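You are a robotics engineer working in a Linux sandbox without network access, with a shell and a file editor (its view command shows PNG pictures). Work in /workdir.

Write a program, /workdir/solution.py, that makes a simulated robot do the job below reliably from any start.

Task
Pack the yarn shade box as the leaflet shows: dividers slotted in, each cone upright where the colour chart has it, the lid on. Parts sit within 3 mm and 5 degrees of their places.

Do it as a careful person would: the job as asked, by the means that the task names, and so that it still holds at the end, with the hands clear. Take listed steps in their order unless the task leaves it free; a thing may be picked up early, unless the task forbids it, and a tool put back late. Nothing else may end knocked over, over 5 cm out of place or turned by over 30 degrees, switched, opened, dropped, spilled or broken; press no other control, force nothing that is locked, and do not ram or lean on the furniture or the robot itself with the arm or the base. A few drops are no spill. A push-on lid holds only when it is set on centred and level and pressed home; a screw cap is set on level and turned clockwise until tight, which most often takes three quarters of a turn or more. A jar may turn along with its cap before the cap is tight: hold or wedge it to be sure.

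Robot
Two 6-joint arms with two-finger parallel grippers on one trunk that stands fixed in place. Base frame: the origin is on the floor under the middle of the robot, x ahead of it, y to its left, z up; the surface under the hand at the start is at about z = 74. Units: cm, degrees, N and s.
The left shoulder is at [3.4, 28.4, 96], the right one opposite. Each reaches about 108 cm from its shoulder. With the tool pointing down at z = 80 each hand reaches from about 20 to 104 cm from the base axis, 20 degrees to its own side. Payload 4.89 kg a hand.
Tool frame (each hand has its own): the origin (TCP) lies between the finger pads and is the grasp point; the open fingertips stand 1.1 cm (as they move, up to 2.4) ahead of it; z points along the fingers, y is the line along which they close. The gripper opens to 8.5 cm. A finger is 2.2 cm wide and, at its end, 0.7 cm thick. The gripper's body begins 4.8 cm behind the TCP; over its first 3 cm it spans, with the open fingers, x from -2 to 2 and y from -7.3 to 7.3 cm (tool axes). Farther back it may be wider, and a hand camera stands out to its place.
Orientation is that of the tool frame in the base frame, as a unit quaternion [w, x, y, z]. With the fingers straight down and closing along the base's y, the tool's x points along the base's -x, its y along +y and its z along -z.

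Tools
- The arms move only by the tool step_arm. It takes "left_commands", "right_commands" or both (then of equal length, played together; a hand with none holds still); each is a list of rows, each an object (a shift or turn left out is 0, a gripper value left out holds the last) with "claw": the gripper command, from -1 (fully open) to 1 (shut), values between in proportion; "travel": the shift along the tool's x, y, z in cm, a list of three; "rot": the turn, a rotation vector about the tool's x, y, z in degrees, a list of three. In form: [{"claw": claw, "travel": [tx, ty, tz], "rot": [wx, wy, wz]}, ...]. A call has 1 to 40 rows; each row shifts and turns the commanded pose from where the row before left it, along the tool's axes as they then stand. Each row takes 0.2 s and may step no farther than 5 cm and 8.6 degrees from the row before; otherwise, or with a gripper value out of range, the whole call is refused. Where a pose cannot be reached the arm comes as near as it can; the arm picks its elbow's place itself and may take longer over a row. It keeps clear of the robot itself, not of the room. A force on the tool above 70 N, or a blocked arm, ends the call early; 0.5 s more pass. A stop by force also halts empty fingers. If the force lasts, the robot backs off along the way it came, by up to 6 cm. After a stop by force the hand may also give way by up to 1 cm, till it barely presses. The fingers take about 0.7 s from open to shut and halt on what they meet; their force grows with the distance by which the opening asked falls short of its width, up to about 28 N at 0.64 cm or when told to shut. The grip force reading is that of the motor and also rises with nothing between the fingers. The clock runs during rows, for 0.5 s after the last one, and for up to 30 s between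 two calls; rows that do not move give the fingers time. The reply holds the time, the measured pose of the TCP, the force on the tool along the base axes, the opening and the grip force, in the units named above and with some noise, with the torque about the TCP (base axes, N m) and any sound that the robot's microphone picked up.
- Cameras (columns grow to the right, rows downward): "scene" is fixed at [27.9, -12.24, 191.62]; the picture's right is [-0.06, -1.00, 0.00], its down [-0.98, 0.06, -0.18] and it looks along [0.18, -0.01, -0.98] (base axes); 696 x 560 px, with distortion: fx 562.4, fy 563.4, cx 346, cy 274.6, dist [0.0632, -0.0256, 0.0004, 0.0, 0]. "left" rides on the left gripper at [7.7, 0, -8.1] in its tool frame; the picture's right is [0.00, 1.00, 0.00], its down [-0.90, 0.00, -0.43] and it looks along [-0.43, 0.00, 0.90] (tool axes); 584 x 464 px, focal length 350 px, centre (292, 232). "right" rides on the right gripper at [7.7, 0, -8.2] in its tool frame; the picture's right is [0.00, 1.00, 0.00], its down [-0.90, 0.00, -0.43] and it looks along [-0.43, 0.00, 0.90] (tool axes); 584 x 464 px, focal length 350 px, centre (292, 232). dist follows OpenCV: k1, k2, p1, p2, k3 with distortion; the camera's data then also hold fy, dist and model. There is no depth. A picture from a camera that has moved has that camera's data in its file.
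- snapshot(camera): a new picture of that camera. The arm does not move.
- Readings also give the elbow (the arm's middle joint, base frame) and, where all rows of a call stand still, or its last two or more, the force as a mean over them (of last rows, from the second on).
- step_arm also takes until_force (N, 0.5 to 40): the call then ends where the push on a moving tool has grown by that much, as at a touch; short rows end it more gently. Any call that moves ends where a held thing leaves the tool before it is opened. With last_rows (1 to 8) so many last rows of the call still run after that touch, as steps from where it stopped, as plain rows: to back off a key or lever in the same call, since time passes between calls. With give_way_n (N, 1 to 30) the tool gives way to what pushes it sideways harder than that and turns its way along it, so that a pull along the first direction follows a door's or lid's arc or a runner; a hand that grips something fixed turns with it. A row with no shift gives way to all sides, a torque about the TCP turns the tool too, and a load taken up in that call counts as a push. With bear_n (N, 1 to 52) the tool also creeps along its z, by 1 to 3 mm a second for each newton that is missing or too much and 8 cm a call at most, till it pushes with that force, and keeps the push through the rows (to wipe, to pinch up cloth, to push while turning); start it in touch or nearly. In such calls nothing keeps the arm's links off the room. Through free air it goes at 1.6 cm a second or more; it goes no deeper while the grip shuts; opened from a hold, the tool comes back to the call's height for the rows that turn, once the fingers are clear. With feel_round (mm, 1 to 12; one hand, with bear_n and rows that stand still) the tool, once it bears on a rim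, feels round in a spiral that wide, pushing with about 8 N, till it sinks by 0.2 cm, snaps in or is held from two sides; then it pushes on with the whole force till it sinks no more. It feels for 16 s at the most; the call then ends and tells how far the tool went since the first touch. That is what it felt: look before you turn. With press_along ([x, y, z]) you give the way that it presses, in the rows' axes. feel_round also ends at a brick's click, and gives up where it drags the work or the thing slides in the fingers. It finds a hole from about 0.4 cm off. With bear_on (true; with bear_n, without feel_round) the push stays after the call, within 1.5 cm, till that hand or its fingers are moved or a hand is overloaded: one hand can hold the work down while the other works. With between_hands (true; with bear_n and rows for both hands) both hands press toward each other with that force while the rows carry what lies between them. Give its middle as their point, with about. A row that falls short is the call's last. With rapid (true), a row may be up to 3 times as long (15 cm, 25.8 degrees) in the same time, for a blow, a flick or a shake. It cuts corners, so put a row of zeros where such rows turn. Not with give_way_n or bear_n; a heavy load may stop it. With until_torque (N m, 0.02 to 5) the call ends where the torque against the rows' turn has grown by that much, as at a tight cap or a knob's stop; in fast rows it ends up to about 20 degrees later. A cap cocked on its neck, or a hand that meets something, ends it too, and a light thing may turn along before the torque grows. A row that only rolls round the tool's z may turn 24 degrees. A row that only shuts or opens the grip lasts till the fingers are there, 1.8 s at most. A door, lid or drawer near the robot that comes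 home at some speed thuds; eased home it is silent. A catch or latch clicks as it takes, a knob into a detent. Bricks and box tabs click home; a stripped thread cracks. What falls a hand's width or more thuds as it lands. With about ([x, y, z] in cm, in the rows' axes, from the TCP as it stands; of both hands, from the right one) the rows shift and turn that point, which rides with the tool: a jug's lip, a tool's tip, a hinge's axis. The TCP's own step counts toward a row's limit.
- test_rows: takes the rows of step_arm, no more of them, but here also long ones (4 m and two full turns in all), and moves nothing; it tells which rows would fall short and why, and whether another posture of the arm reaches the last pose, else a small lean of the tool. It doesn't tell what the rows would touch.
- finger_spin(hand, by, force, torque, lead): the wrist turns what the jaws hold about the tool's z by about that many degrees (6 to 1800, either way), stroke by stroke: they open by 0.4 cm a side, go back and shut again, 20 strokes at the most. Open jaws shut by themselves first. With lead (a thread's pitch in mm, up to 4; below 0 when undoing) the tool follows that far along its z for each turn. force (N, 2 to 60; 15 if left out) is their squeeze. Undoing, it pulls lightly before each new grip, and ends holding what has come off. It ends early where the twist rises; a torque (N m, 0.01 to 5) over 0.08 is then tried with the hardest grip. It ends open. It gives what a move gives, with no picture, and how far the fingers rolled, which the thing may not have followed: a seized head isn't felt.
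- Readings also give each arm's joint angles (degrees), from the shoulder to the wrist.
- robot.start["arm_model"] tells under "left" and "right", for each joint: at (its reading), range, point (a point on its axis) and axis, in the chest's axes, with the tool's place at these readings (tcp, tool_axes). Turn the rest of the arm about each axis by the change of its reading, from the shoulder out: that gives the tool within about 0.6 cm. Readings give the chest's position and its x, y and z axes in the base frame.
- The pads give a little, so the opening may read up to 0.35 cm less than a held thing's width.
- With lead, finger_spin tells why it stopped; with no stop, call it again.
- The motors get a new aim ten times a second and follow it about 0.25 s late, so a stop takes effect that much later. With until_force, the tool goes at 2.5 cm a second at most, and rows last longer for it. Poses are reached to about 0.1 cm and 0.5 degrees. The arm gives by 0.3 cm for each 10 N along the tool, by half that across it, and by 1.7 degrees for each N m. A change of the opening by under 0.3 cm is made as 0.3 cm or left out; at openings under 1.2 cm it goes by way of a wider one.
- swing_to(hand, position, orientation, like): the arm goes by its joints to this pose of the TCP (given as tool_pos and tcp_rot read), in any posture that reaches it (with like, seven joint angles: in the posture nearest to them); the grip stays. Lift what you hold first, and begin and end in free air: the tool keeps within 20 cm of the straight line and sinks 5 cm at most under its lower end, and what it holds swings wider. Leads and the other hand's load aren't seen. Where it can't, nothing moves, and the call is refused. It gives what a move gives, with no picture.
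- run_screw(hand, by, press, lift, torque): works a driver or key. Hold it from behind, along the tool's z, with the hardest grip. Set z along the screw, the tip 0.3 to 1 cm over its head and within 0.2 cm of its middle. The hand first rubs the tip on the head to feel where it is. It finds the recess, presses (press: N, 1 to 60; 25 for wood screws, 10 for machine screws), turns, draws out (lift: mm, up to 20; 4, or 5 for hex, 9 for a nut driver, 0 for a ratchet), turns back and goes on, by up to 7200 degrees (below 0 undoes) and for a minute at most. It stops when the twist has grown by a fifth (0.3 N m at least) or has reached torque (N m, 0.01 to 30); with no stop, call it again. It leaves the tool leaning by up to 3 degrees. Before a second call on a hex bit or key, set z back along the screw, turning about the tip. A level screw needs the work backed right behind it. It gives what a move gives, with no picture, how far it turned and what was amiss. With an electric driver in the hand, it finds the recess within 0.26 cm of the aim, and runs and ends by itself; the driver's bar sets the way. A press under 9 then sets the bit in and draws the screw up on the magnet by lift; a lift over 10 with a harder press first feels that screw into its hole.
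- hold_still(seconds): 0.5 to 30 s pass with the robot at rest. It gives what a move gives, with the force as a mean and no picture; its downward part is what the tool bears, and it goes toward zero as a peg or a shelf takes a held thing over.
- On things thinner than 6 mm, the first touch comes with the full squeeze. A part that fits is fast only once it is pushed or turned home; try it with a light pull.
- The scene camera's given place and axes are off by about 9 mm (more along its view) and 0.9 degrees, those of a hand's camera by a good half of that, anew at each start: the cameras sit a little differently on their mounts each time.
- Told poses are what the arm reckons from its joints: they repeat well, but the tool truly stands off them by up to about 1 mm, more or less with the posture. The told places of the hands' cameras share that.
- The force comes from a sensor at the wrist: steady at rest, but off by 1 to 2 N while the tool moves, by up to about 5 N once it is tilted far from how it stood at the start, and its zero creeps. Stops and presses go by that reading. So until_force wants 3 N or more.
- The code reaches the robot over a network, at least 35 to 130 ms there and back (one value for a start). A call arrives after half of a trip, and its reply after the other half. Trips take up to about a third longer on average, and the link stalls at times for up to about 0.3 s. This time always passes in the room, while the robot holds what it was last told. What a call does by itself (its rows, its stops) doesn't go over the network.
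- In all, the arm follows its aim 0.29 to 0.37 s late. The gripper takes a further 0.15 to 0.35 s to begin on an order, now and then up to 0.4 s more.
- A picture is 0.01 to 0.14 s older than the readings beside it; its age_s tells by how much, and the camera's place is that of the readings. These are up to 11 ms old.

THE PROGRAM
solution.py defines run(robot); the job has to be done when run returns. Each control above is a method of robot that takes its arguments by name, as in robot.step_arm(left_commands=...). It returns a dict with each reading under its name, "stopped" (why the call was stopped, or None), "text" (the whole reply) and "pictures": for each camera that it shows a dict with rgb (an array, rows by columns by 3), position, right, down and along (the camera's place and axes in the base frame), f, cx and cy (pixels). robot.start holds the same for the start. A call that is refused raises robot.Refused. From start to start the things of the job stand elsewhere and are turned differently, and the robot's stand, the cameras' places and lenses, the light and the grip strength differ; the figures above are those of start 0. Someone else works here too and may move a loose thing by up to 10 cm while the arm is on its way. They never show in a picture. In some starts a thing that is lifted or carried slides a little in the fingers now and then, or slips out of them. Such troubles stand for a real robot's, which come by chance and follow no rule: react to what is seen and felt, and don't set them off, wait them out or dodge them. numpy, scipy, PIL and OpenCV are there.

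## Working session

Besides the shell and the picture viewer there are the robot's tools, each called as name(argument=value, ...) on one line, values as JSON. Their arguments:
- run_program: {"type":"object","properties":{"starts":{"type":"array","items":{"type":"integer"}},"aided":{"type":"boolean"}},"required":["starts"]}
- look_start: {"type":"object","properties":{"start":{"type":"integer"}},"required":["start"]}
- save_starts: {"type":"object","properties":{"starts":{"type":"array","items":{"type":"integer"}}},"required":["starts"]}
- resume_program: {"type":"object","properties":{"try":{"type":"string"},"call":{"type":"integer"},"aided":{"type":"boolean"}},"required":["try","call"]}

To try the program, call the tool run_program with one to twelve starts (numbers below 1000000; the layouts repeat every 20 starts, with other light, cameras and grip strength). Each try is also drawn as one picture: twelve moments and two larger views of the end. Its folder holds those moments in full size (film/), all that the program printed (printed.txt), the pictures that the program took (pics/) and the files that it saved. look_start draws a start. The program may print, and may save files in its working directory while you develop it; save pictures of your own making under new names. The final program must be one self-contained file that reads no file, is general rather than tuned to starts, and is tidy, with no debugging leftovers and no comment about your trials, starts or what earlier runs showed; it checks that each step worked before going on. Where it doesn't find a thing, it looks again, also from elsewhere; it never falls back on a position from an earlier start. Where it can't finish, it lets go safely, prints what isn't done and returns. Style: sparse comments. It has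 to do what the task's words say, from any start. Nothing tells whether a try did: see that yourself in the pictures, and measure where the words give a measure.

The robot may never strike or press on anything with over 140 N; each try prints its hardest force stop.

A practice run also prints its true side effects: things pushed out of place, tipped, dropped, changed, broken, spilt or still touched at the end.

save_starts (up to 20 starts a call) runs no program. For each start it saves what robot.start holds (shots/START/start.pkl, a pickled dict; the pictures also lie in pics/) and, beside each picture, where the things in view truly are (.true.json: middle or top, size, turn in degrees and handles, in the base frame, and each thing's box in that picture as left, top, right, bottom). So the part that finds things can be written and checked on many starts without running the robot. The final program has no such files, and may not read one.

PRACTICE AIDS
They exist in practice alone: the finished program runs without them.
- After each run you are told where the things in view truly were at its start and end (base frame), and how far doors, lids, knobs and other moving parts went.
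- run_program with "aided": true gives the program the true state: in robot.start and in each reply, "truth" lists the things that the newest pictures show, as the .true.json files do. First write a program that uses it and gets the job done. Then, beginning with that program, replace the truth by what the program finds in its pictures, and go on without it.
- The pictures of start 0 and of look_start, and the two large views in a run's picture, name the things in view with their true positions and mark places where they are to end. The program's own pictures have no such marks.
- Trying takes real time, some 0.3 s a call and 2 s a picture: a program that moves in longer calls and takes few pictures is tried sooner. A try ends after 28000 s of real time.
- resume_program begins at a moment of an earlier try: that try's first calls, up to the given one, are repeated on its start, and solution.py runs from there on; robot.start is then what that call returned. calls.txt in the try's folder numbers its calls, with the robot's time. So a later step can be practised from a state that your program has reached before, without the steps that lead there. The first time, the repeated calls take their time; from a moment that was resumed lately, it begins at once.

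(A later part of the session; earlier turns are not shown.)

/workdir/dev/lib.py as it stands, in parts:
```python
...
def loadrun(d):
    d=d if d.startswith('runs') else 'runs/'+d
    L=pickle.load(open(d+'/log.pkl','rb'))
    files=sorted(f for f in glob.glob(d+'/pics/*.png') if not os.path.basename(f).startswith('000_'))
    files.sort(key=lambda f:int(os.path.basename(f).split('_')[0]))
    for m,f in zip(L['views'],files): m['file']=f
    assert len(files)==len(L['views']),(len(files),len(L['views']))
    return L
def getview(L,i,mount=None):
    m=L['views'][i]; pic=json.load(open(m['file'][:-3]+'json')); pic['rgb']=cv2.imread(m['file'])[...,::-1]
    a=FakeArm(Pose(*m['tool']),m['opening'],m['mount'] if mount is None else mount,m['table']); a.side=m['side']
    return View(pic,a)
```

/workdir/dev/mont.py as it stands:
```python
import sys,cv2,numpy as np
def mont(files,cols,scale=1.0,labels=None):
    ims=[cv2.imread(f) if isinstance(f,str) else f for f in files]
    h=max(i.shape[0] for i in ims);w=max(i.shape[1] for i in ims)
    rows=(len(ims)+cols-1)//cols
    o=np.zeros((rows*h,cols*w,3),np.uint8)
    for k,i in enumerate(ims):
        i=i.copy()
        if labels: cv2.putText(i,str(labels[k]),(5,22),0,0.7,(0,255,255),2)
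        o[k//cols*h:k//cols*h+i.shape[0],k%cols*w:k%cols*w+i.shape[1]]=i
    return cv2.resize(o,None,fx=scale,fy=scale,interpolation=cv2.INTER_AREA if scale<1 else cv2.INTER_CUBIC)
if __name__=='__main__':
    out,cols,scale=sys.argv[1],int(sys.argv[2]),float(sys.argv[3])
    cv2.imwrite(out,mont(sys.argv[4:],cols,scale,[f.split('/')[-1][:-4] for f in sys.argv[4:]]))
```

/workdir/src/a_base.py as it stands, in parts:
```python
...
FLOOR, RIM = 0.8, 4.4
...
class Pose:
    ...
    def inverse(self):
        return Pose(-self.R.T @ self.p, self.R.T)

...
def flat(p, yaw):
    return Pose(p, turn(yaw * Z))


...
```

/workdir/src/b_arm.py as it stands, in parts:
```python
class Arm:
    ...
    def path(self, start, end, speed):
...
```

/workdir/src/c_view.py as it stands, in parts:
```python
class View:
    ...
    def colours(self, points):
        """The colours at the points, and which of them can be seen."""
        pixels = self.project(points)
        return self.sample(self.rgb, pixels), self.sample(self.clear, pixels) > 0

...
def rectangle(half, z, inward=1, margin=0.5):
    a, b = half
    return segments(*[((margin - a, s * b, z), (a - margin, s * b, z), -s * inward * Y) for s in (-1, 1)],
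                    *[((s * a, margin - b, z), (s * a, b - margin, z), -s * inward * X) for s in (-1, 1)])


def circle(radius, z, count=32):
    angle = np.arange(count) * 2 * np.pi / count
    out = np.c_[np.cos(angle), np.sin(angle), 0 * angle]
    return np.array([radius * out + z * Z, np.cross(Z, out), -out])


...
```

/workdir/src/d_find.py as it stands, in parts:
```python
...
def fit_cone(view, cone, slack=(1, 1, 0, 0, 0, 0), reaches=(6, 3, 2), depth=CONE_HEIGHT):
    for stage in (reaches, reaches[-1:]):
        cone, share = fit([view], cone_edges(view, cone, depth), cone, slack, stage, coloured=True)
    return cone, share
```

run_program(starts=[2,3,4,5,6,7], aided=true)

```text
start 2: the program ran to its end; ended at 611 s after 354 calls; force stops 0; side effects: none; picture: runs/007_start2/film.png
truly, at the start (base frame, cm): shade box middle [55.3, -10.5, 76.2], turned 171.0 degrees; long divider middle [49.1, -37.7, 76.4], turned -86.0 degrees; long divider middle [52.1, -37.5, 76.4], turned -86.0 degrees; short divider middle [40.2, -38.4, 76.4], turned -86.0 degrees; short divider middle [43.1, -38.2, 76.4], turned -86.0 degrees; short divider middle [46.1, -38.0, 76.4], turned -86.0 degrees; sample cone middle [70.6, 46.8, 77.0], turned -24.0 degrees; sample cone middle [69.1, 24.6, 77.0], turned 175.0 degrees; sample cone middle [51.4, 23.1, 77.0], turned -167.0 degrees; sample cone middle [71.3, 35.7, 77.0], turned 5.0 degrees; sample cone middle [77.8, 14.4, 77.0], turned 94.0 degrees; sample cone middle [53.3, 9.0, 77.0], turned 150.0 degrees; sample cone middle [45.0, 38.7, 77.0], turned 41.0 degrees; sample cone middle [45.1, 9.9, 77.0], turned -98.0 degrees; sample cone middle [59.5, 38.4, 77.0], turned 112.0 degrees;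 sample cone middle [41.6, 25.7, 77.0], turned 175.0 degrees
truly, at the end (base frame, cm): shade box middle [55.3, -10.4, 76.2], turned 171.0 degrees; box lid middle [55.4, -10.5, 79.3], turned -9.0 degrees; strip rack middle [46.1, -38.0, 74.8], turned -86.0 degrees
1 troubles False

start 3: the program ran to its end; ended at 583 s after 340 calls; force stops 0; side effects: none; picture: runs/007_start3/film.png
truly, at the start (base frame, cm): shade box middle [60.1, -8.0, 76.2], turned -90.0 degrees; long divider middle [51.6, -37.2, 76.4], turned -91.0 degrees; long divider middle [54.6, -37.3, 76.4], turned -91.0 degrees; short divider middle [42.6, -37.0, 76.4], turned -91.0 degrees; short divider middle [45.6, -37.1, 76.4], turned -91.0 degrees; short divider middle [48.6, -37.2, 76.4], turned -91.0 degrees; sample cone middle [58.0, 40.9, 77.0], turned -96.0 degrees; sample cone middle [54.6, 13.4, 77.0], turned 151.0 degrees; sample cone middle [65.3, 18.1, 77.0], turned -53.0 degrees; sample cone middle [53.4, 31.5, 77.0], turned -104.0 degrees; sample cone middle [80.7, 42.0, 77.0], turned -122.0 degrees; sample cone middle [75.9, 4.3, 77.0], turned 156.0 degrees; sample cone middle [63.3, 25.1, 77.0], turned -95.0 degrees; sample cone middle [42.8, 6.2, 77.0], turned -175.0 degrees; sample cone middle [47.9, 23.0, 77.0], turned 151.0 degrees; sample cone middle [77.7, 13.4, 77.0], turned -9.0 degrees
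truly, at the end (base frame, cm): shade box middle [60.3, -8.3, 76.2], turned -89.0 degrees; long divider middle [60.8, -10.5, 77.0], turned 88.0 degrees; box lid middle [60.3, -7.5, 81.3], turned -89.0 degrees; strip rack middle [48.9, -37.2, 74.8], turned -91.0 degrees
0 troubles False

start 4: the program ran to its end; ended at 745 s after 412 calls; force stops 0; side effects: none; picture: runs/007_start4/film.png
truly, at the start (base frame, cm): shade box middle [65.6, -0.6, 76.2], turned -42.0 degrees; long divider middle [60.2, -34.2, 76.4], turned -76.0 degrees; long divider middle [63.1, -33.4, 76.4], turned -76.0 degrees; short divider middle [51.5, -36.4, 76.4], turned -76.0 degrees; short divider middle [54.4, -35.7, 76.4], turned -76.0 degrees; short divider middle [57.3, -34.9, 76.4], turned -76.0 degrees; sample cone middle [77.9, 25.5, 77.0], turned -125.0 degrees; sample cone middle [60.4, 34.0, 77.0], turned -167.0 degrees; sample cone middle [86.9, 20.3, 77.0], turned -100.0 degrees; sample cone middle [60.0, 22.7, 77.0], turned -22.0 degrees; sample cone middle [88.6, 40.9, 77.0], turned -155.0 degrees; sample cone middle [85.8, 1.8, 77.0], turned -35.0 degrees; sample cone middle [55.4, 41.3, 77.0], turned 89.0 degrees; sample cone middle [79.3, 43.3, 77.0], turned 8.0 degrees; sample cone middle [72.3, 39.1, 77.0], turned 163.0 degrees; sample cone middle [69.1, 52.4, 77.0], turned -174.0 degrees
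truly, at the end (base frame, cm): shade box middle [65.7, -0.6, 76.2], turned -43.0 degrees; box lid middle [65.6, -0.6, 79.3], turned -43.0 degrees; strip rack middle [57.2, -35.0, 74.8], turned -76.0 degrees
0 troubles False

start 5: the program ran to its end; ended at 627 s after 370 calls; force stops 0; side effects: none; picture: runs/007_start5/film.png
truly, at the start (base frame, cm): shade box middle [69.0, -5.0, 76.2], turned -90.0 degrees; long divider middle [61.3, -33.3, 76.4], turned -87.0 degrees; long divider middle [64.3, -33.1, 76.4], turned -87.0 degrees; short divider middle [52.4, -33.7, 76.4], turned -87.0 degrees; short divider middle [55.4, -33.6, 76.4], turned -87.0 degrees; short divider middle [58.4, -33.4, 76.4], turned -87.0 degrees; sample cone middle [84.7, 16.7, 77.0], turned -123.0 degrees; sample cone middle [59.5, 33.9, 77.0], turned -100.0 degrees; sample cone middle [63.0, 45.8, 77.0], turned -67.0 degrees; sample cone middle [85.2, -10.3, 77.0], turned 179.0 degrees; sample cone middle [79.9, 34.5, 77.0], turned 26.0 degrees; sample cone middle [55.2, 1.1, 77.0], turned -163.0 degrees; sample cone middle [82.9, 0.0, 77.0], turned 100.0 degrees; sample cone middle [50.3, 25.8, 77.0], turned 130.0 degrees; sample cone middle [56.1, 11.7, 77.0], turned -168.0 degrees; sample cone middle [62.1, 19.2, 77.0], turned -158.0 degrees
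truly, at the end (base frame, cm): shade box middle [69.5, -4.8, 76.2], turned -91.0 degrees; box lid middle [69.4, -4.7, 79.3], turned -91.0 degrees; strip rack middle [58.5, -33.4, 74.8], turned -87.0 degrees
1 troubles False

start 6: the program ran to its end; ended at 713 s after 395 calls; force stops 0; side effects: none; picture: runs/007_start6/film.png
truly, at the start (base frame, cm): shade box middle [49.2, 5.0, 76.2], turned 169.0 degrees; long divider middle [45.7, -33.5, 76.4], turned -93.0 degrees; long divider middle [48.7, -33.6, 76.4], turned -93.0 degrees; short divider middle [36.7, -33.1, 76.4], turned -93.0 degrees; short divider middle [39.7, -33.2, 76.4], turned -93.0 degrees; short divider middle [42.7, -33.4, 76.4], turned -93.0 degrees; sample cone middle [61.1, 38.9, 77.0], turned 174.0 degrees; sample cone middle [57.5, 30.1, 77.0], turned -153.0 degrees; sample cone middle [69.6, -1.9, 77.0], turned -50.0 degrees; sample cone middle [71.7, 45.7, 77.0], turned -85.0 degrees; sample cone middle [63.5, 52.9, 77.0], turned 13.0 degrees; sample cone middle [37.2, 22.8, 77.0], turned -97.0 degrees; sample cone middle [44.7, 22.7, 77.0], turned -39.0 degrees; sample cone middle [46.9, 54.2, 77.0], turned 88.0 degrees; sample cone middle [37.3, 42.3, 77.0], turned -72.0 degrees; sample cone middle [44.1, 40.5, 77.0], turned 95.0 degrees
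truly, at the end (base frame, cm): shade box middle [49.4, 5.1, 76.2], turned 169.0 degrees; box lid middle [49.3, 5.1, 79.3], turned -11.0 degrees; strip rack middle [42.6, -33.4, 74.8], turned -93.0 degrees
0 troubles False

start 7: the program ran to its end; ended at 651 s after 372 calls; force stops 0; side effects: none; picture: runs/007_start7/film.png
truly, at the start (base frame, cm): shade box middle [60.8, 5.2, 76.2], turned -96.0 degrees; long divider middle [50.6, -25.1, 76.4], turned -74.0 degrees; long divider middle [53.5, -24.3, 76.4], turned -74.0 degrees; short divider middle [42.0, -27.5, 76.4], turned -74.0 degrees; short divider middle [44.9, -26.7, 76.4], turned -74.0 degrees; short divider middle [47.8, -25.9, 76.4], turned -74.0 degrees; sample cone middle [69.7, 40.9, 77.0], turned 133.0 degrees; sample cone middle [43.3, 7.7, 77.0], turned 52.0 degrees; sample cone middle [65.5, 23.3, 77.0], turned 52.0 degrees; sample cone middle [42.6, 35.3, 77.0], turned -101.0 degrees; sample cone middle [60.5, 47.8, 77.0], turned -111.0 degrees; sample cone middle [50.1, 34.5, 77.0], turned -74.0 degrees; sample cone middle [71.7, 32.2, 77.0], turned 58.0 degrees; sample cone middle [43.1, 46.8, 77.0], turned 78.0 degrees; sample cone middle [61.5, 40.5, 77.0], turned 21.0 degrees; sample cone middle [53.6, 27.5, 77.0], turned 148.0 degrees
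truly, at the end (base frame, cm): shade box middle [60.7, 5.3, 76.2], turned -95.0 degrees; box lid middle [60.7, 5.4, 79.3], turned -96.0 degrees; strip rack middle [47.8, -25.9, 74.8], turned -74.0 degrees
1 troubles False
```

```bash
cd /workdir; cat > dev/odd.py <<'E'
import re,sys,glob
num=lambda s:[float(x) for x in re.findall(r'-?\d+\.?\d*(?:e-?\d+)?',s)]
for f in sorted(glob.glob(f'runs/{sys.argv[1]}_start*/log.txt')):
    print('==',f)
    for n,l in enumerate(open(f)):
        l=l.rstrip(); t=l.strip(); v=num(t); odd=False
        if 'TROUBLE' in l or '!!' in l or t.startswith(('lid','Trace','File')) or 'Error' in l: odd=True
        if t.startswith('held'): odd=abs(v[1])>.15 or abs(v[3])>.6 or v[4]<.7 or len(v)<6 or abs(v[5])>.2
        if t.startswith('box'): odd=max(map(abs,v[:3]))>.25 or v[4]<.8
        if t.startswith('in hand'): odd=max(map(abs,v[:3]))>.15 or max(map(abs,v[3:6]))>1.5 or v[6]<.7
        if t.startswith('placed'): odd=max(map(abs,v[:2]))>.15 or v[3]<.6
        if t.startswith('near'): odd=max(map(abs,v[:2]))>.15 or v[3]<.7
        if t.startswith('down'): odd=abs(v[2])>.15
        if odd: print(n,l[:190])
E
python3 dev/odd.py 007
```

```text
== runs/007_start2/log.txt
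36 held [0.    0.089 0.   ] 0.03 0.94 -0.2102747346507369
74   placed [-0.246 -0.141  0.   ] 0.9 302.9
113    !! 419.1 left ['stopped in row 10 (left hand): the held thing left the tool; the commanded pose is now the measured one'] [48.19 24.89 89.  ] 0.0
114 TROUBLE the cone was dropped 419.1
163   lid? [ 70.493 -38.829  82.876] [ 70.505 -38.822  73.926] 82.6 0.94
164 lid [ 70.505 -38.822  73.926] 82.55773147747433 [-0.077 -0.004  0.   ] 0.11839637358663424 0.9893048128342246
167 lid in hand [-0.057 -0.     0.007] [ 0.108  0.04  -0.224] 0.9047619047619048
168 lid down TOUCH [ 0.01  -0.031  0.02 ] [ 0.7  -0.2   2.9   0.09  0.28  0.05]
== runs/007_start3/log.txt
6    !! 78.1 right ['stopped in row 5 (right hand): the held thing left the tool; the commanded pose is now the measured one'] [63.11 -8.1  84.86] 0.0
82   in hand [-0.181  0.112  0.068] [0.083 0.661 0.003] 0.89 3.08
84   down TOUCH [0.048 0.028 1.459] [0.2  0.1  1.   0.02 0.06 0.01]
85   placed [0.125 0.141 0.   ] 0.19 325.6
91   down TOUCH [0.013 0.053 2.15 ] [-0.2   0.2   1.    0.   -0.05 -0.01]
92   placed [0.073 0.218 0.   ] 0.23 345.6
103   in hand [-0.052  0.088  0.288] [-0.113  0.464  0.   ] 0.89 3.17
105   down TOUCH [ 0.077 -0.002  1.351] [-0.1   0.1   0.2  -0.03 -0.03  0.01]
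106   placed [ 0.029 -0.066  0.   ] 0.17 390.2
112   down TOUCH [-0.035  0.001  3.53 ] [ 0.1  -0.4   0.2   0.08 -0.04  0.01]
113   placed [-0.164 -0.207  0.   ] 0.14 406.8
119   down TOUCH [ 0.126 -0.048  6.01 ] [  1.1   -4.3  -25.4   -0.4   -0.06  -0.04]
120   placed [0.072 0.138 0.   ] 0.25 424.6
126   down TOUCH [-0.124 -0.007  3.703] [-0.4   0.8   0.8  -0.05 -0.05  0.02]
127   placed [ 0.127 -0.043  0.   ] 0.09 442.4
140   down TOUCH [-0.028 -0.037  4.41 ] [ 0.5  -0.7  -1.2   0.04 -0.04 -0.02]
141   placed [0.045 0.074 0.   ] 0.12 482.3
147   down TOUCH [-0.005 -0.011  2.811] [ 0.9  -0.5   1.3   0.02  0.14 -0.01]
148   placed [ 0.314 -0.252  0.   ] 0.14 503.0
154   down TOUCH [ 0.081 -0.061  2.66 ] [ 0.7  -0.6  -1.7   0.05 -0.05 -0.01]
155   placed [-0.213 -0.05   0.   ] 0.34 521.4
157   lid? [ 70.376 -37.327  82.975] [ 70.325 -37.305  74.025] 84.6 0.82
158 lid [ 70.325 -37.305  74.025] 84.58562935960668 [ 0.052 -0.018  0.   ] 0.23825330694806723 0.9728260869565217
161 lid in hand [0.086 0.003 0.023] [ 0.265  0.001 -0.025] 0.9
162 lid down TOUCH [ 0.031 -0.053  3.34 ] [ 0.3  -1.8  -3.9   0.34  0.01  0.01]
== runs/007_start4/log.txt
193   lid? [ 78.078 -31.032  82.936] [ 78.06  -31.047  73.986] 89.9 0.99
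194 lid [ 78.06  -31.047  73.986] 89.87268769604643 [0.019 0.03  0.   ] -0.025936345260618054 0.9890710382513661
197 lid in hand [0.045 0.038 0.048] [ 0.313  0.061 -0.058] 0.8421052631578947
198 lid down TOUCH [ 0.001  0.01  -0.01 ] [ 0.5  -0.3   2.6   0.16  0.16 -0.04]
== runs/007_start5/log.txt
23   box [ 0.084 -0.029  0.322] -0.4 0.58 [1 0]
66   near [0. 0. 0.] 0.0
67 TROUBLE the cone has moved 290.0
92   in hand [-0.052 -0.226  0.056] [-0.152  0.818  0.004] 0.91 3.11
95   placed [-0.191  0.08   0.   ] 0.21 326.6
135   in hand [-0.128  0.009  0.119] [ 0.217  1.728 -0.068] 0.84 3.08
163   in hand [-0.074 -0.031  0.466] [-0.15   1.011 -0.003] 0.83 3.05
165   down TOUCH [ 0.055 -0.019  0.39 ] [-0.2   0.    1.3   0.03 -0.06  0.  ]
170   in hand [-0.045  0.031  0.216] [-0.136  0.636  0.   ] 0.87 3.05
172   down TOUCH [-0.034  0.047  0.16 ] [ 0.3  -0.3   0.2   0.03  0.04  0.02]
184   in hand [-0.066  0.002  0.333] [-0.154  0.648  0.003] 0.78 3.05
186   down TOUCH [-0.034  0.     0.29 ] [ 0.2  -0.4   1.    0.05  0.01 -0.01]
196   lid? [ 79.731 -38.311  82.974] [ 79.709 -38.28   74.024] 101.0 0.99
197 lid [ 79.709 -38.28   74.024] 101.02726078577066 [-0.011 -0.034  0.   ] 0.012123159897015512 0.9944444444444445
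200 lid in hand [ 0.162 -0.005  0.036] [ 0.164  0.125 -0.   ] 0.9444444444444444
201 lid down TOUCH [ 0.069 -0.048 -0.04 ] [ 0.7  -0.2   1.3   0.12 -0.03  0.03]
== runs/007_start6/log.txt
25 held [-0.  -0.1  0. ] -0.1 0.97 -0.22915321401528516
32 held [-0.    -0.031 -0.   ] -0.12 0.88 -0.21475062247383833
40 held [-0.    -0.119  0.   ] -0.57 0.91 -0.217434867327243
93   in hand [-0.111 -0.188  0.03 ] [-1.027  0.661 -0.   ] 0.89 3.12
177   lid? [ 63.443 -33.154  82.968] [ 63.454 -33.157  74.018] 91.6 1.0
178 lid [ 63.454 -33.157  74.018] 91.57756451040711 [ 0.006 -0.009  0.   ] -0.0451163921155171 0.9893617021276596
181 lid in hand [-0.002  0.042  0.014] [ 0.196 -0.067  0.07 ] 0.948051948051948
182 lid down TOUCH [-0.054  0.045 -0.02 ] [-0.4   0.    2.4   0.04  0.09  0.07]
== runs/007_start7/log.txt
26 held [ 0. -0. -0.] -0.17 1.0 None
78   down TOUCH [0.186 0.12  0.56 ] [-0.5  -0.3   0.3   0.03 -0.07 -0.01]
79   placed [0.22  0.224 0.   ] 0.97 321.3
81   near [0. 0. 0.] 0.0
82 TROUBLE the cone has moved 328.1
120   placed [0.005 0.18  0.   ] 0.95 421.3
162   in hand [-0.102  0.072  0.452] [ 0.624  0.806 -0.009] 0.89 3.0
164   down TOUCH [ 0.01  -0.009  0.39 ] [ 0.5  -0.2   0.8  -0.01  0.04  0.01]
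181   lid? [ 69.022 -25.154  82.933] [ 68.979 -25.14   73.983] 85.5 0.97
182 lid [ 68.979 -25.14   73.983] 85.53363460125777 [ 0.059 -0.035  0.   ] 0.0289607561445564 1.0
185 lid in hand [ 0.017 -0.147  0.331] [-2.946  0.318 -0.007] 1.0
186 lid down TOUCH [ 0.014 -0.034 -0.02 ] [-0.6  -0.2   2.7   0.   -0.06  0.  ]
```

```bash
cd /workdir && sed -n 108,128p runs/007_start2/log.txt | cut -c1-150; sed -n 1,22p runs/007_start3/log.txt | cut -c1-170; sed -n 74,84p runs/007_start7/log.txt | cut -c1-150;  sed -n 88,97p runs/007_start5/log.txt | cut -c1-150; python3 - <<'E'
import sys; sys.path.insert(0,'dev')
from lib import *
L=loadrun('007_start2'); ims=[]
idx=[i for i,m in enumerate(L['views']) if 410<m['time']<432]
for i in idx:
    m=L['views'][i]; print(i,m['time'],m['where'],m['tool'][0],[(t['centre'],t['tilt']) for t in m['truth'] if 'cone' in t['name'] and t['centre'][2]!=77.8]); ims.append(m['file'])
L=loadrun('007_start3')
for i in (15,16,20):
    m=L['views'][i]; print(i,m['time'],m['where'],m['tool'][0],[(t['centre'],t['yaw'],t['tilt'],t['foot_top_z']) for t in m['truth'] if 'long' in t['name']]); ims.append(m['file'])
cv2.imwrite('dev/a.png',mont(ims,3,0.9))
E
```

```text
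  box [ 0.002 -0.011  0.002] -0.01 1.0 [2 2]
  down TOUCH [ 0.    -0.037 -0.02 ] [-0.1  -0.1   1.    0.   -0.05  0.  ]
  placed [-0.035 -0.099  0.   ] 0.94 407.4
purple [45.068 38.646 79.994] [0.006 0.037 0.   ] 0.99 [14.444  0.     0.   ]
  near [0.024 0.001 0.   ] 0.86
  width 3.07 [-0.92 -0.34  0.41  0.07 -0.17  0.02]
   !! 419.1 left ['stopped in row 10 (left hand): the held thing left the tool; the commanded pose is now the measured one'] [48.19 24.89 89.  ] 0.0
TROUBLE the cone was dropped 419.1
  disc [45.183  9.87  79.994] pink 0.09 0.92
  disc [41.678 25.682 79.994] grey 0.23 0.96
  disc [46.446 32.898 79.994] purple 0.02 0.95
  disc [59.559 38.452 79.994] brown 0.1 0.95
  disc [63.053 50.907 79.994] white 0.3 0.25
purple [46.446 32.898 79.994] [0.006 0.025 0.   ] 0.93 [5.579 0.    0.   ]
  near [-0.001 -0.002  0.   ] 0.85
  width 3.07 [-0.51  0.56  1.09 -0.08 -0.1   0.02]
  in hand [-0.06  -0.057  0.045] [-0.026  0.806 -0.002] 0.88 3.07
  box [-0.005  0.013 -0.001] -0.01 1.0 [2 2]
  down TOUCH [0.026 0.002 0.02 ] [-0.3  -0.2   1.7   0.02 -0.02  0.  ]
  placed [ 0.019 -0.051  0.   ] 0.97 444.3
pink [45.183  9.87  79.994] [-0.042  0.014  0.   ] 0.91 [-24.502   0.      0.   ]
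left calibrated [-0.334  0.61  -0.438 -0.326 -0.069 -0.272] [60.1  -8.04 73.94] 90.09 0.99 -1.0
right calibrated [ 0.299  0.166 -0.838 -0.065 -0.527 -0.517] [60.22 -7.99 74.03] -89.88 1.0 1.0
cards [(23.2, array([ 51.71, -37.2 ,  78.23]), 88.85), (23.2, array([ 54.71, -37.26,  78.23]), 88.85), (16.6, array([ 48.71, -37.16,  78.23]), 88.77), (16.6, array([ 45.7
card [ 51.74  -37.215  78.225] -91.16 near [ 0.    -0.047  0.   ] -0.05 0.98
held [ 0.     0.034 -0.   ] 0.28 0.94 0.0745069579913184
  box [-0.025 -0.044  0.003] 0.01 0.99 [1 2]
   !! 78.1 right ['stopped in row 5 (right hand): the held thing left the tool; the commanded pose is now the measured one'] [63.11 -8.1  84.86] 0.0
   hover None [-0.01  0.04 -4.01] [0.41 0.08 0.41] [0. 0. 0.] [0. 0. 0.] 83.4
   probe None [ 0.01 -0.09 -3.34] [-0.08 -0.41 -0.08] [0.1 0.1 0.3] [-0.02 -0.01 -0.01] 84.7
   probe None [-0.02 -0.06 -3.04] [-0.08 -0.41 -0.08] [ 0.3 -0.1  0.3] [-0.02 -0.06 -0.  ] 85.9
   down stopped in row 7 (right hand): the force on the tool changed by as much as was asked; the commanded pose now lies on the row's line, as far along as the tool got 
card [ 54.741 -37.287  78.225] -91.11 near [ 0.    -0.018  0.   ] -0.07 0.98
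held [ 0.     0.065 -0.   ] 0.05 0.91 0.06547581281224513
  box [ 0.014 -0.001  0.023] 0.02 0.91 [1 2]
   hover None [-0.03 -0.   -3.89] [0.   0.   0.22] [0. 0. 0.] [0. 0. 0.] 125.4
   probe None [-0.01 -0.   -3.41] [ 0.    0.49 -0.11] [-0.7  0.5 -2.3] [-0.    0.08 -0.01] 126.7
   wiggle None [ 0.    0.08 -3.4 ] [ 0.08  0.08 -0.02] [-0.4 -0.5 -0.5] [0.05 0.05 0.09] 128.0
   probe None [ 0.   -0.02 -3.1 ] [ 0.08 -0.08 -0.11] [ 0.1  0.7 -0.5] [-0.01 -0.06  0.05] 129.2
   down stopped in row 9 (right hand): the force on the tool changed by as much as was asked; the commanded pose now lies on the row's line, as far along as the tool got 
card [ 42.807 -37.066  78.225] -91.05 near [ 0.    -0.009  0.   ] -0.02 1.0
held [ 0.    -0.025  0.   ] -0.11 1.0 -0.04584729141657833
  box [-0.075  0.098  0.001] 0.26 1.0 [1 1]
red [69.691 40.933 79.994] [-0.045  0.017  0.   ] 0.96 [10.816  0.     0.   ]
  near [ 0.029 -0.001  0.   ] 0.93
  width 3.08 [-0.17  0.34  0.61 -0.07 -0.01  0.01]
  in hand [-0.099  0.111  0.053] [ 0.409  0.675 -0.006] 0.89 3.08
  box [-0.02   0.038  0.033] 0.01 0.99 [2 2]
  down TOUCH [0.186 0.12  0.56 ] [-0.5  -0.3   0.3   0.03 -0.07 -0.01]
  placed [0.22  0.224 0.   ] 0.97 321.3
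orange [43.296  7.66  79.994] [ 0.005 -0.01   0.   ] 0.96 [-27.779   0.      0.   ]
  near [0. 0. 0.] 0.0
TROUBLE the cone has moved 328.1
  disc [42.644 -2.078 79.994] orange 0.06 0.98
  disc [72.534 19.975 79.941] white 0.15 0.96
  disc [83.046 25.528 79.941] red 0.23 0.98
red [83.046 25.528 79.941] [0.029 0.035 0.   ] 1.0 [-2.563  0.     0.   ]
  near [-0.02  -0.014  0.   ] 0.93
  width 3.11 [-0.32  0.07  0.71 -0.03 -0.02  0.  ]
  in hand [-0.052 -0.226  0.056] [-0.152  0.818  0.004] 0.91 3.11
  box [-0.003 -0.153 -0.083] 0.04 0.99 [2 2]
  down TOUCH [-0.234 -0.143  0.011] [-0.5   0.    0.9  -0.02 -0.07  0.  ]
  placed [-0.191  0.08   0.   ] 0.21 326.6
orange [59.573 33.865 79.941] [-0.035 -0.014  0.   ] 0.96 [5.258 0.    0.   ]
62 411.3 ['pack_cone', 'attempt', 'run'] [44.96 38.59 88.98] [([45.0, 38.7, 77.0], 0), ([45.1, 9.9, 77.0], 0), ([59.5, 38.4, 77.0], 0), ([41.6, 25.7, 77.0], 0)]
63 415.1 ['pack_cone', 'attempt', 'run'] [44.98 38.71 80.55] [([45.0, 38.7, 77.0], 0), ([45.1, 9.9, 77.0], 0), ([59.5, 38.4, 77.0], 0), ([41.6, 25.7, 77.0], 0)]
64 419.1 ['pack_cone', 'attempt', 'run'] [48.19 24.89 89.  ] [([46.4, 32.9, 77.0], 0), ([45.1, 9.9, 77.0], 0), ([59.5, 38.4, 77.0], 0), ([41.6, 25.7, 77.0], 0)]
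65 419.1 ['attempt', 'run', 'run'] [48.19 24.89 89.  ] [([46.4, 32.9, 77.0], 0), ([45.1, 9.9, 77.0], 0), ([59.5, 38.4, 77.0], 0), ([41.6, 25.7, 77.0], 0)]
66 422.7 ['attempt', 'run', 'run'] [48.17 24.88 99.  ] [([46.4, 32.9, 77.0], 0), ([45.1, 9.9, 77.0], 0), ([59.5, 38.4, 77.0], 0), ([41.6, 25.7, 77.0], 0)]
67 424.6 ['inspect', 'locate_cone', 'pack_cone'] [ 43.24  24.84 104.42] [([46.4, 32.9, 77.0], 0), ([45.1, 9.9, 77.0], 0), ([59.5, 38.4, 77.0], 0), ([41.6, 25.7, 77.0], 0)]
68 427.2 ['pack_cone', 'attempt', 'run'] [46.48 32.87 88.7 ] [([46.4, 32.9, 77.0], 0), ([45.1, 9.9, 77.0], 0), ([59.5, 38.4, 77.0], 0), ([41.6, 25.7, 77.0], 0)]
69 430.9 ['pack_cone', 'attempt', 'run'] [46.43 32.87 80.26] [([46.4, 32.9, 77.0], 0), ([45.1, 9.9, 77.0], 0), ([59.5, 38.4, 77.0], 0), ([41.6, 25.7, 77.0], 0)]
15 76.5 ['insert_card', 'attempt', 'run'] [ 63.11 -12.61  85.11] [([63.1, -12.6, 83.0], 90.0, 0, [81.2, 84.8]), ([54.6, -37.3, 76.4], -91.0, 0, [74.6, 78.2])]
16 96.2 ['inspect', 'insert_card', 'attempt'] [58.34 -8.01 95.07] [([61.1, -10.2, 77.0], 90.0, 90, [74.8, 79.1]), ([54.6, -37.3, 76.4], -91.0, 0, [74.6, 78.2])]
20 140.2 ['inspect', 'insert_card', 'attempt'] [58.21 -7.99 95.09] [([61.2, -10.2, 77.0], 90.0, 90, [74.8, 79.1]), ([57.3, -8.0, 76.6], 90.0, 0, [74.8, 78.4])]
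```

View /workdir/dev/a.png

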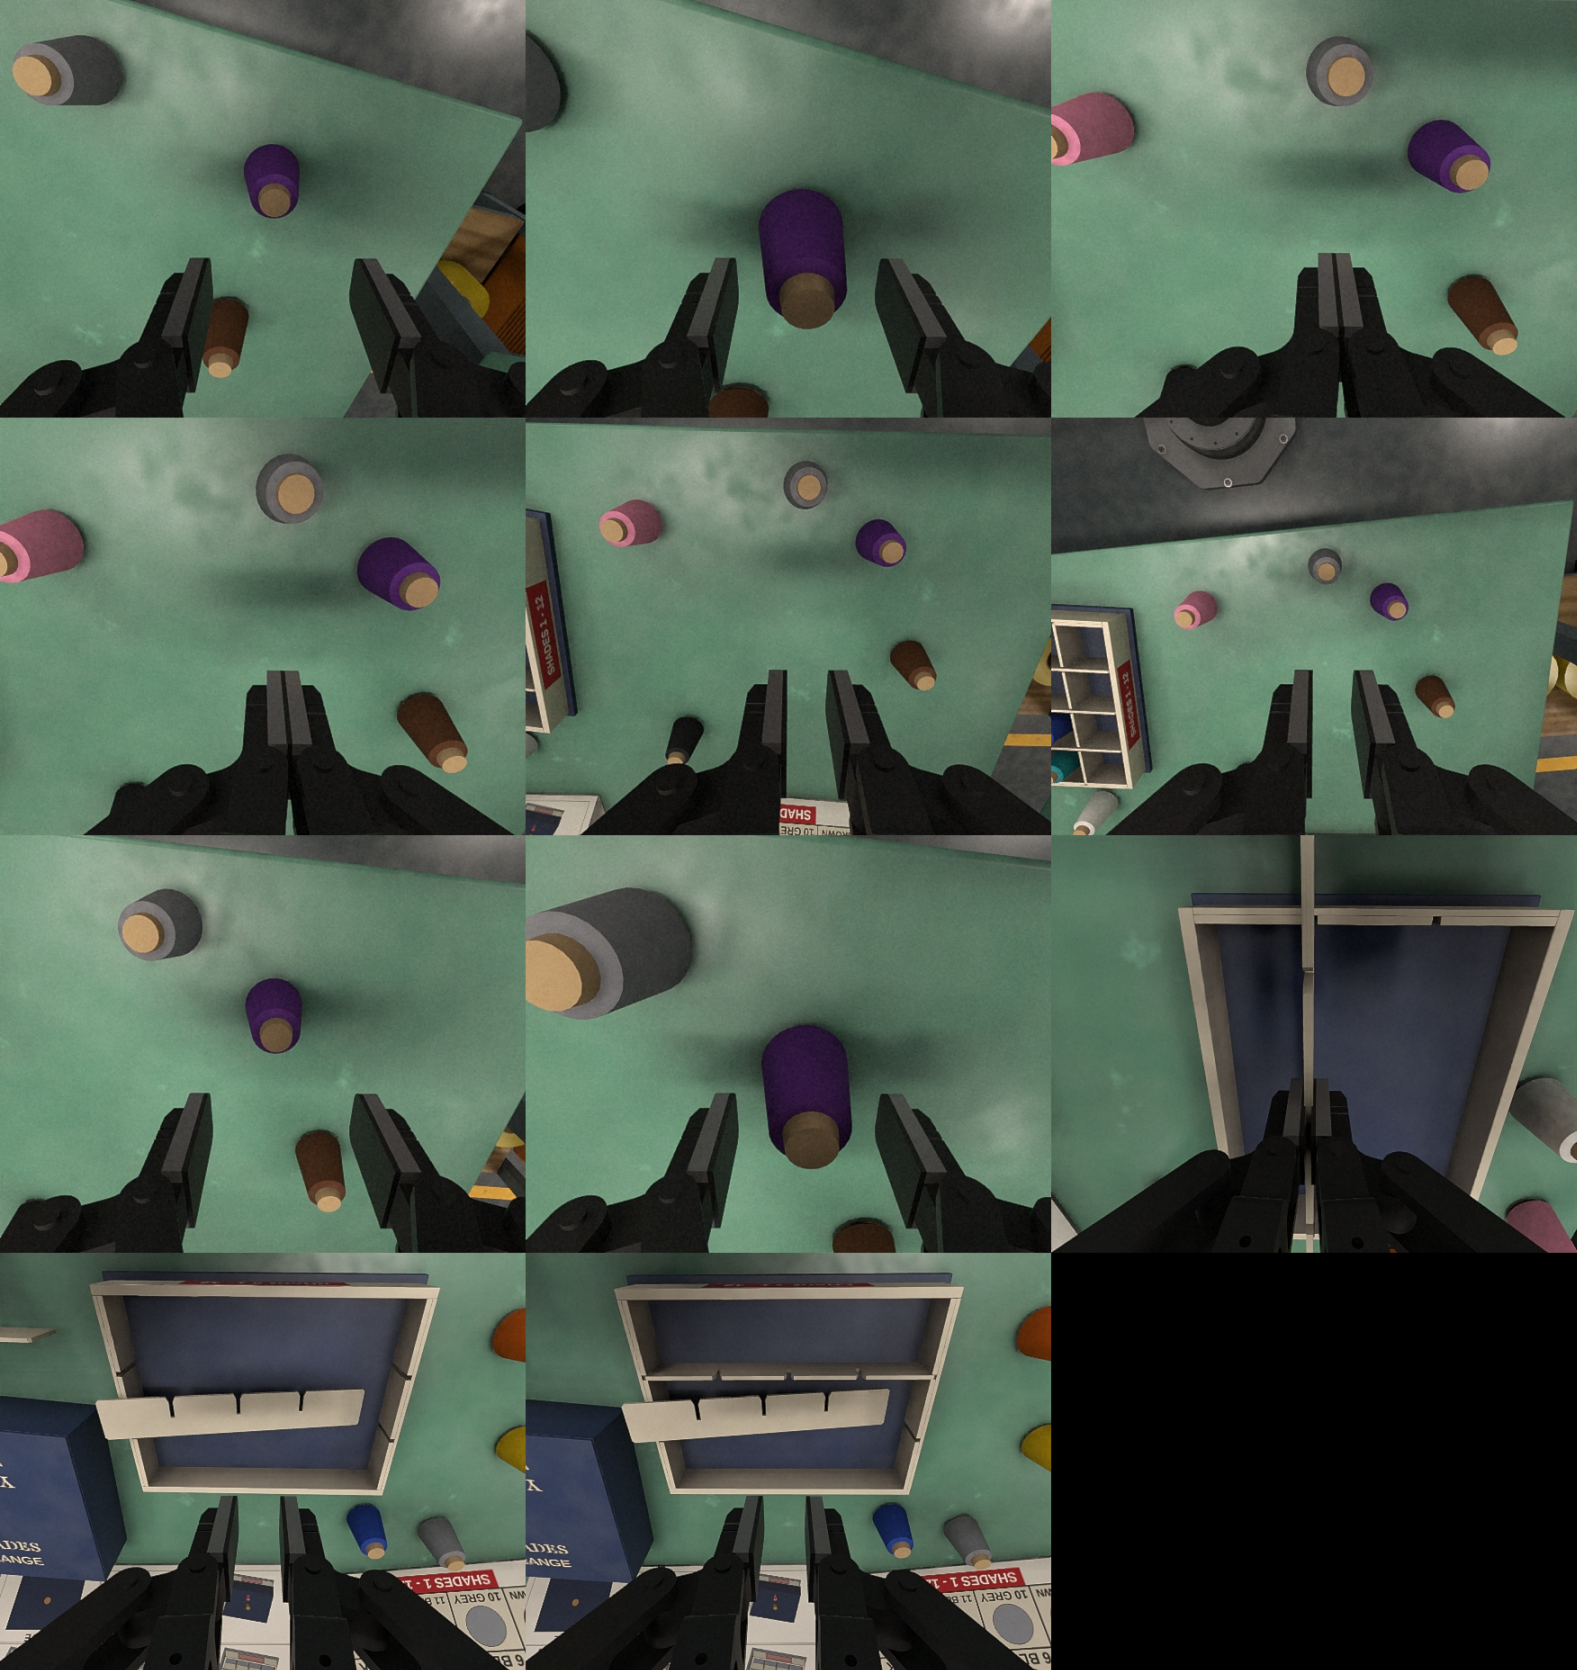

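```bash
cd /workdir && python3 - <<'E'
import sys; sys.path.insert(0,'dev')
from lib import *
ims=[]
for run in ['006_start0','006_start1']+['007_start%d'%k for k in range(2,8)]:
    L=loadrun(run); out={'left':[],'right':[]}; tan=[]
    for i,m in enumerate(L['views']):
        b=[t for t in m['truth'] if t['name']=='shade box']
        if not b or not m['mount'].any(): continue
        if run=='007_start5' and abs(m['time']-326.6)<0.2: ims.append(m['file'])
        if run=='007_start7' and m['where'][0]=='insert_card' and len(ims)<6: ims.append(m['file'])
        if i%2: continue
        v=getview(L,i); box=flat(np.r_[b[0]['centre'][:2],m['table']],b[0]['yaw'])
        c,s=v.colours(box(rectangle((11.6,8.75),RIM)[0]))
        if s.sum()>60: out[m['side']].append(np.median(c[s],0))
        if 'locate_cone' in m['where']:
            for t in m['truth']:
                if 'cone' in t['name'] and t['centre'][2]==77:
                    c,s=v.colours(np.array(t['centre'])+circle(.3,3)[0])
                    if s.all(): tan.append(np.median(c,0))
    for k,o in list(out.items())+[('tan',tan)]:
        o=np.array(o); l=np.log(o+10); ch=l-l.mean(1,keepdims=True)
        print(run,k,len(o),np.median(o,0).round(),'bright',np.percentile(o.mean(1),[5,50,95]).round(),'chroma',np.median(ch,0),ch.std(0))
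cv2.imwrite('dev/a.png',mont(ims,3,0.8))
E
```

```text
006_start0 left 18 [154. 147. 131.] bright [ 47. 144. 156.] chroma [ 0.063  0.022 -0.084] [0.057 0.02  0.076]
006_start0 right 12 [198. 192. 171.] bright [108. 187. 229.] chroma [ 0.057  0.027 -0.084] [0.061 0.017 0.078]
006_start0 tan 44 [143. 120.  88.] bright [104. 117. 129.] chroma [ 0.202  0.044 -0.246] [0.004 0.002 0.004]
006_start1 left 18 [192. 182. 162.] bright [ 67. 179. 200.] chroma [ 0.071  0.021 -0.092] [0.059 0.011 0.067]
006_start1 right 11 [178. 172. 152.] bright [134. 167. 177.] chroma [ 0.061  0.029 -0.089] [0.002 0.001 0.001]
006_start1 tan 9 [182. 152. 110.] bright [134. 148. 160.] chroma [ 0.213  0.042 -0.254] [0.003 0.003 0.002]
007_start2 left 15 [194. 177. 152.] bright [ 71. 174. 198.] chroma [ 0.104  0.017 -0.122] [0.076 0.018 0.094]
007_start2 right 8 [207. 199. 177.] bright [112. 194. 213.] chroma [ 0.065  0.023 -0.088] [0.06  0.021 0.081]
007_start2 tan 4 [174. 141.  99.] bright [111. 138. 166.] chroma [ 0.239  0.04  -0.277] [0.007 0.003 0.006]
007_start3 left 15 [142. 137. 121.] bright [ 51. 134. 169.] chroma [ 0.06   0.019 -0.084] [0.088 0.019 0.101]
007_start3 right 7 [190. 175. 153.] bright [106. 173. 188.] chroma [ 0.092  0.018 -0.11 ] [0.071 0.022 0.093]
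007_start3 tan 11 [148. 125.  92.] bright [ 91. 122. 141.] chroma [ 0.199  0.04  -0.239] [0.005 0.003 0.002]
007_start4 left 32 [185. 180. 161.] bright [119. 175. 205.] chroma [ 0.049  0.028 -0.077] [0.04  0.011 0.051]
007_start4 right 7 [174. 167. 148.] bright [105. 163. 189.] chroma [ 0.062  0.024 -0.088] [0.064 0.023 0.087]
007_start4 tan 10 [168. 146. 107.] bright [ 97. 140. 153.] chroma [ 0.186  0.049 -0.236] [0.005 0.005 0.003]
007_start5 left 18 [155. 146. 132.] bright [ 69. 144. 179.] chroma [ 0.071  0.012 -0.084] [0.068 0.02  0.087]
007_start5 right 8 [172. 167. 150.] bright [ 85. 163. 170.] chroma [ 0.052  0.024 -0.077] [0.054 0.015 0.069]
007_start5 tan 24 [159. 132.  97.] bright [ 85. 130. 146.] chroma [ 0.211  0.034 -0.247] [0.006 0.003 0.004]
007_start6 left 26 [166. 156. 143.] bright [ 85. 155. 181.] chroma [ 0.061  0.01  -0.071] [0.047 0.016 0.061]
007_start6 right 6 [223. 206. 180.] bright [113. 203. 220.] chroma [ 0.092  0.017 -0.109] [0.071 0.022 0.093]
007_start6 tan 8 [143. 117.  88.] bright [ 94. 116. 128.] chroma [ 0.205  0.027 -0.23 ] [0.003 0.002 0.003]
007_start7 left 19 [163. 150. 129.] bright [ 52. 149. 181.] chroma [ 0.089  0.024 -0.112] [0.066 0.018 0.083]
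007_start7 right 6 [168. 166. 147.] bright [ 92. 160. 171.] chroma [ 0.046  0.035 -0.081] [0.074 0.022 0.096]
007_start7 tan 11 [170. 141.  99.] bright [102. 137. 152.] chroma [ 0.228  0.047 -0.276] [0.005 0.004 0.003]
```

View /workdir/dev/a.png

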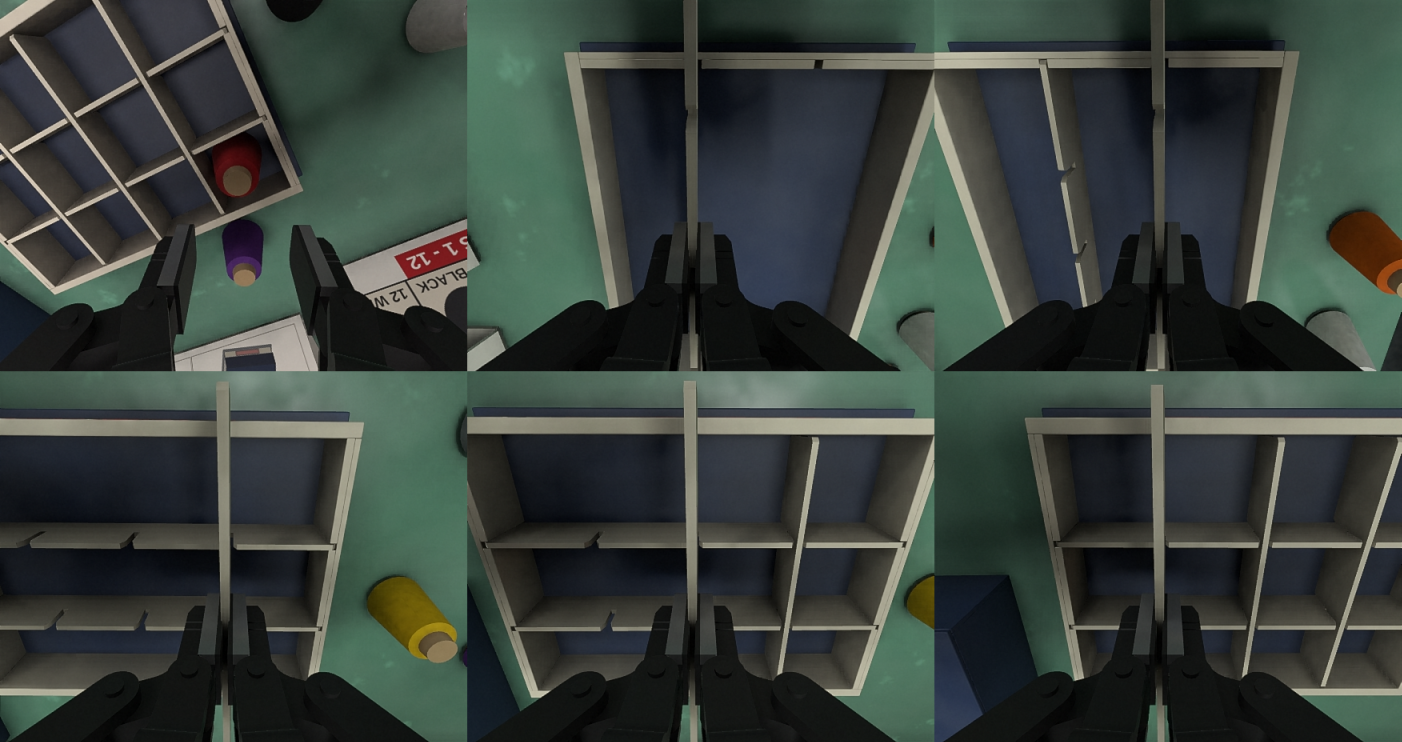

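```bash
cd /workdir && python3 - <<'E'
import sys; sys.path.insert(0,'dev')
from lib import *
F=[];M=[]
for run in ['007_start%d'%k for k in range(2,8)]:
    L=loadrun(run); C=L['calls']
    # idle arm: differences between consecutive replies
    for a,b in zip(C[:-1],C[1:]):
        for s in('left','right'):
            if np.abs(np.array(a[s+'_tool_pos'])-b[s+'_tool_pos']).max()<0.02 and a[s+'_tool_pos'][2]>100 and abs(a[s+'_tcp_rot'][0])<0.01:
                F.append(np.array(b[s+'_force'])-a[s+'_force']); M.append(np.array(b[s+'_moment'])-a[s+'_moment'])
F=np.array(F);M=np.array(M); print(len(F),F.std(0),M.std(0))
A=np.linalg.lstsq(F,M,rcond=None)[0]; print(A,(M-F@A).std(0))
# moving arm, free air, small steps
F=[];M=[]
for run in ['007_start%d'%k for k in range(2,8)]:
    L=loadrun(run); C=L['calls']
    for a,b in zip(C[:-1],C[1:]):
        s='right'; d=np.abs(np.array(a[s+'_tool_pos'])-b[s+'_tool_pos']).max()
        if 0.02<d<0.2 and 82.3<a[s+'_tool_pos'][2]<83.1 and s+'_mean force' in a and s+'_mean force' in b:
            F.append(np.r_[np.array(b[s+'_force'])-a[s+'_force'],np.array(b[s+'_mean force'])-a[s+'_mean force']]); M.append(np.array(b[s+'_moment'])-a[s+'_moment'])
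F=np.array(F);M=np.array(M); print(len(F),F.std(0),M.std(0))
A=np.linalg.lstsq(F[:,:3],M,rcond=None)[0]; print(A,(M-F[:,:3]@A).std(0))
L=loadrun('007_start5')
for i,m in enumerate(L['views']):
    if abs(m['time']-326.6)<0.2:
        print(m['truth'][0],[t['centre'] for t in m['truth'] if 'cone' in t['name'] and t['centre'][2]>77.5])
        v=getview(L,i); t=np.array([t['centre'] for t in m['truth'] if 'cone' in t['name'] and t['centre'][2]>77.5][0])+[0,0,3+m['table']-74]
        b=m['truth'][0]; print(flat(b['centre'],b['yaw']).inverse()(t))
        for d in ([0,0,0],[.2,0,0],[-.2,0,0],[0,.2,0],[0,-.2,0]):
            p,s=fit_cone(v,Pose(t+d),depth=2.4); print(p.p-t,s)
E
```

```text
1412 [0.219 0.218 0.205] [0.032 0.031 0.008]
[[ 0.001  0.134 -0.001]
 [-0.138  0.001 -0.   ]
 [ 0.    -0.     0.   ]] [0.01  0.01  0.008]
0 nan nan
numpy/_core/_methods.py:222: RuntimeWarning: Degrees of freedom <= 0 for slice
  ret = _var(a, axis=axis, dtype=dtype, out=out, ddof=ddof,
numpy/_core/_methods.py:180: RuntimeWarning: invalid value encountered in divide
  arrmean = um.true_divide(arrmean, div, out=arrmean,
numpy/_core/_methods.py:214: RuntimeWarning: invalid value encountered in scalar divide
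  ret = ret.dtype.type(ret / rcount)
Traceback (most recent call last):
  File "<stdin>", line 22, in <module>
IndexError: too many indices for array: array is 1-dimensional, but 2 were indexed
```

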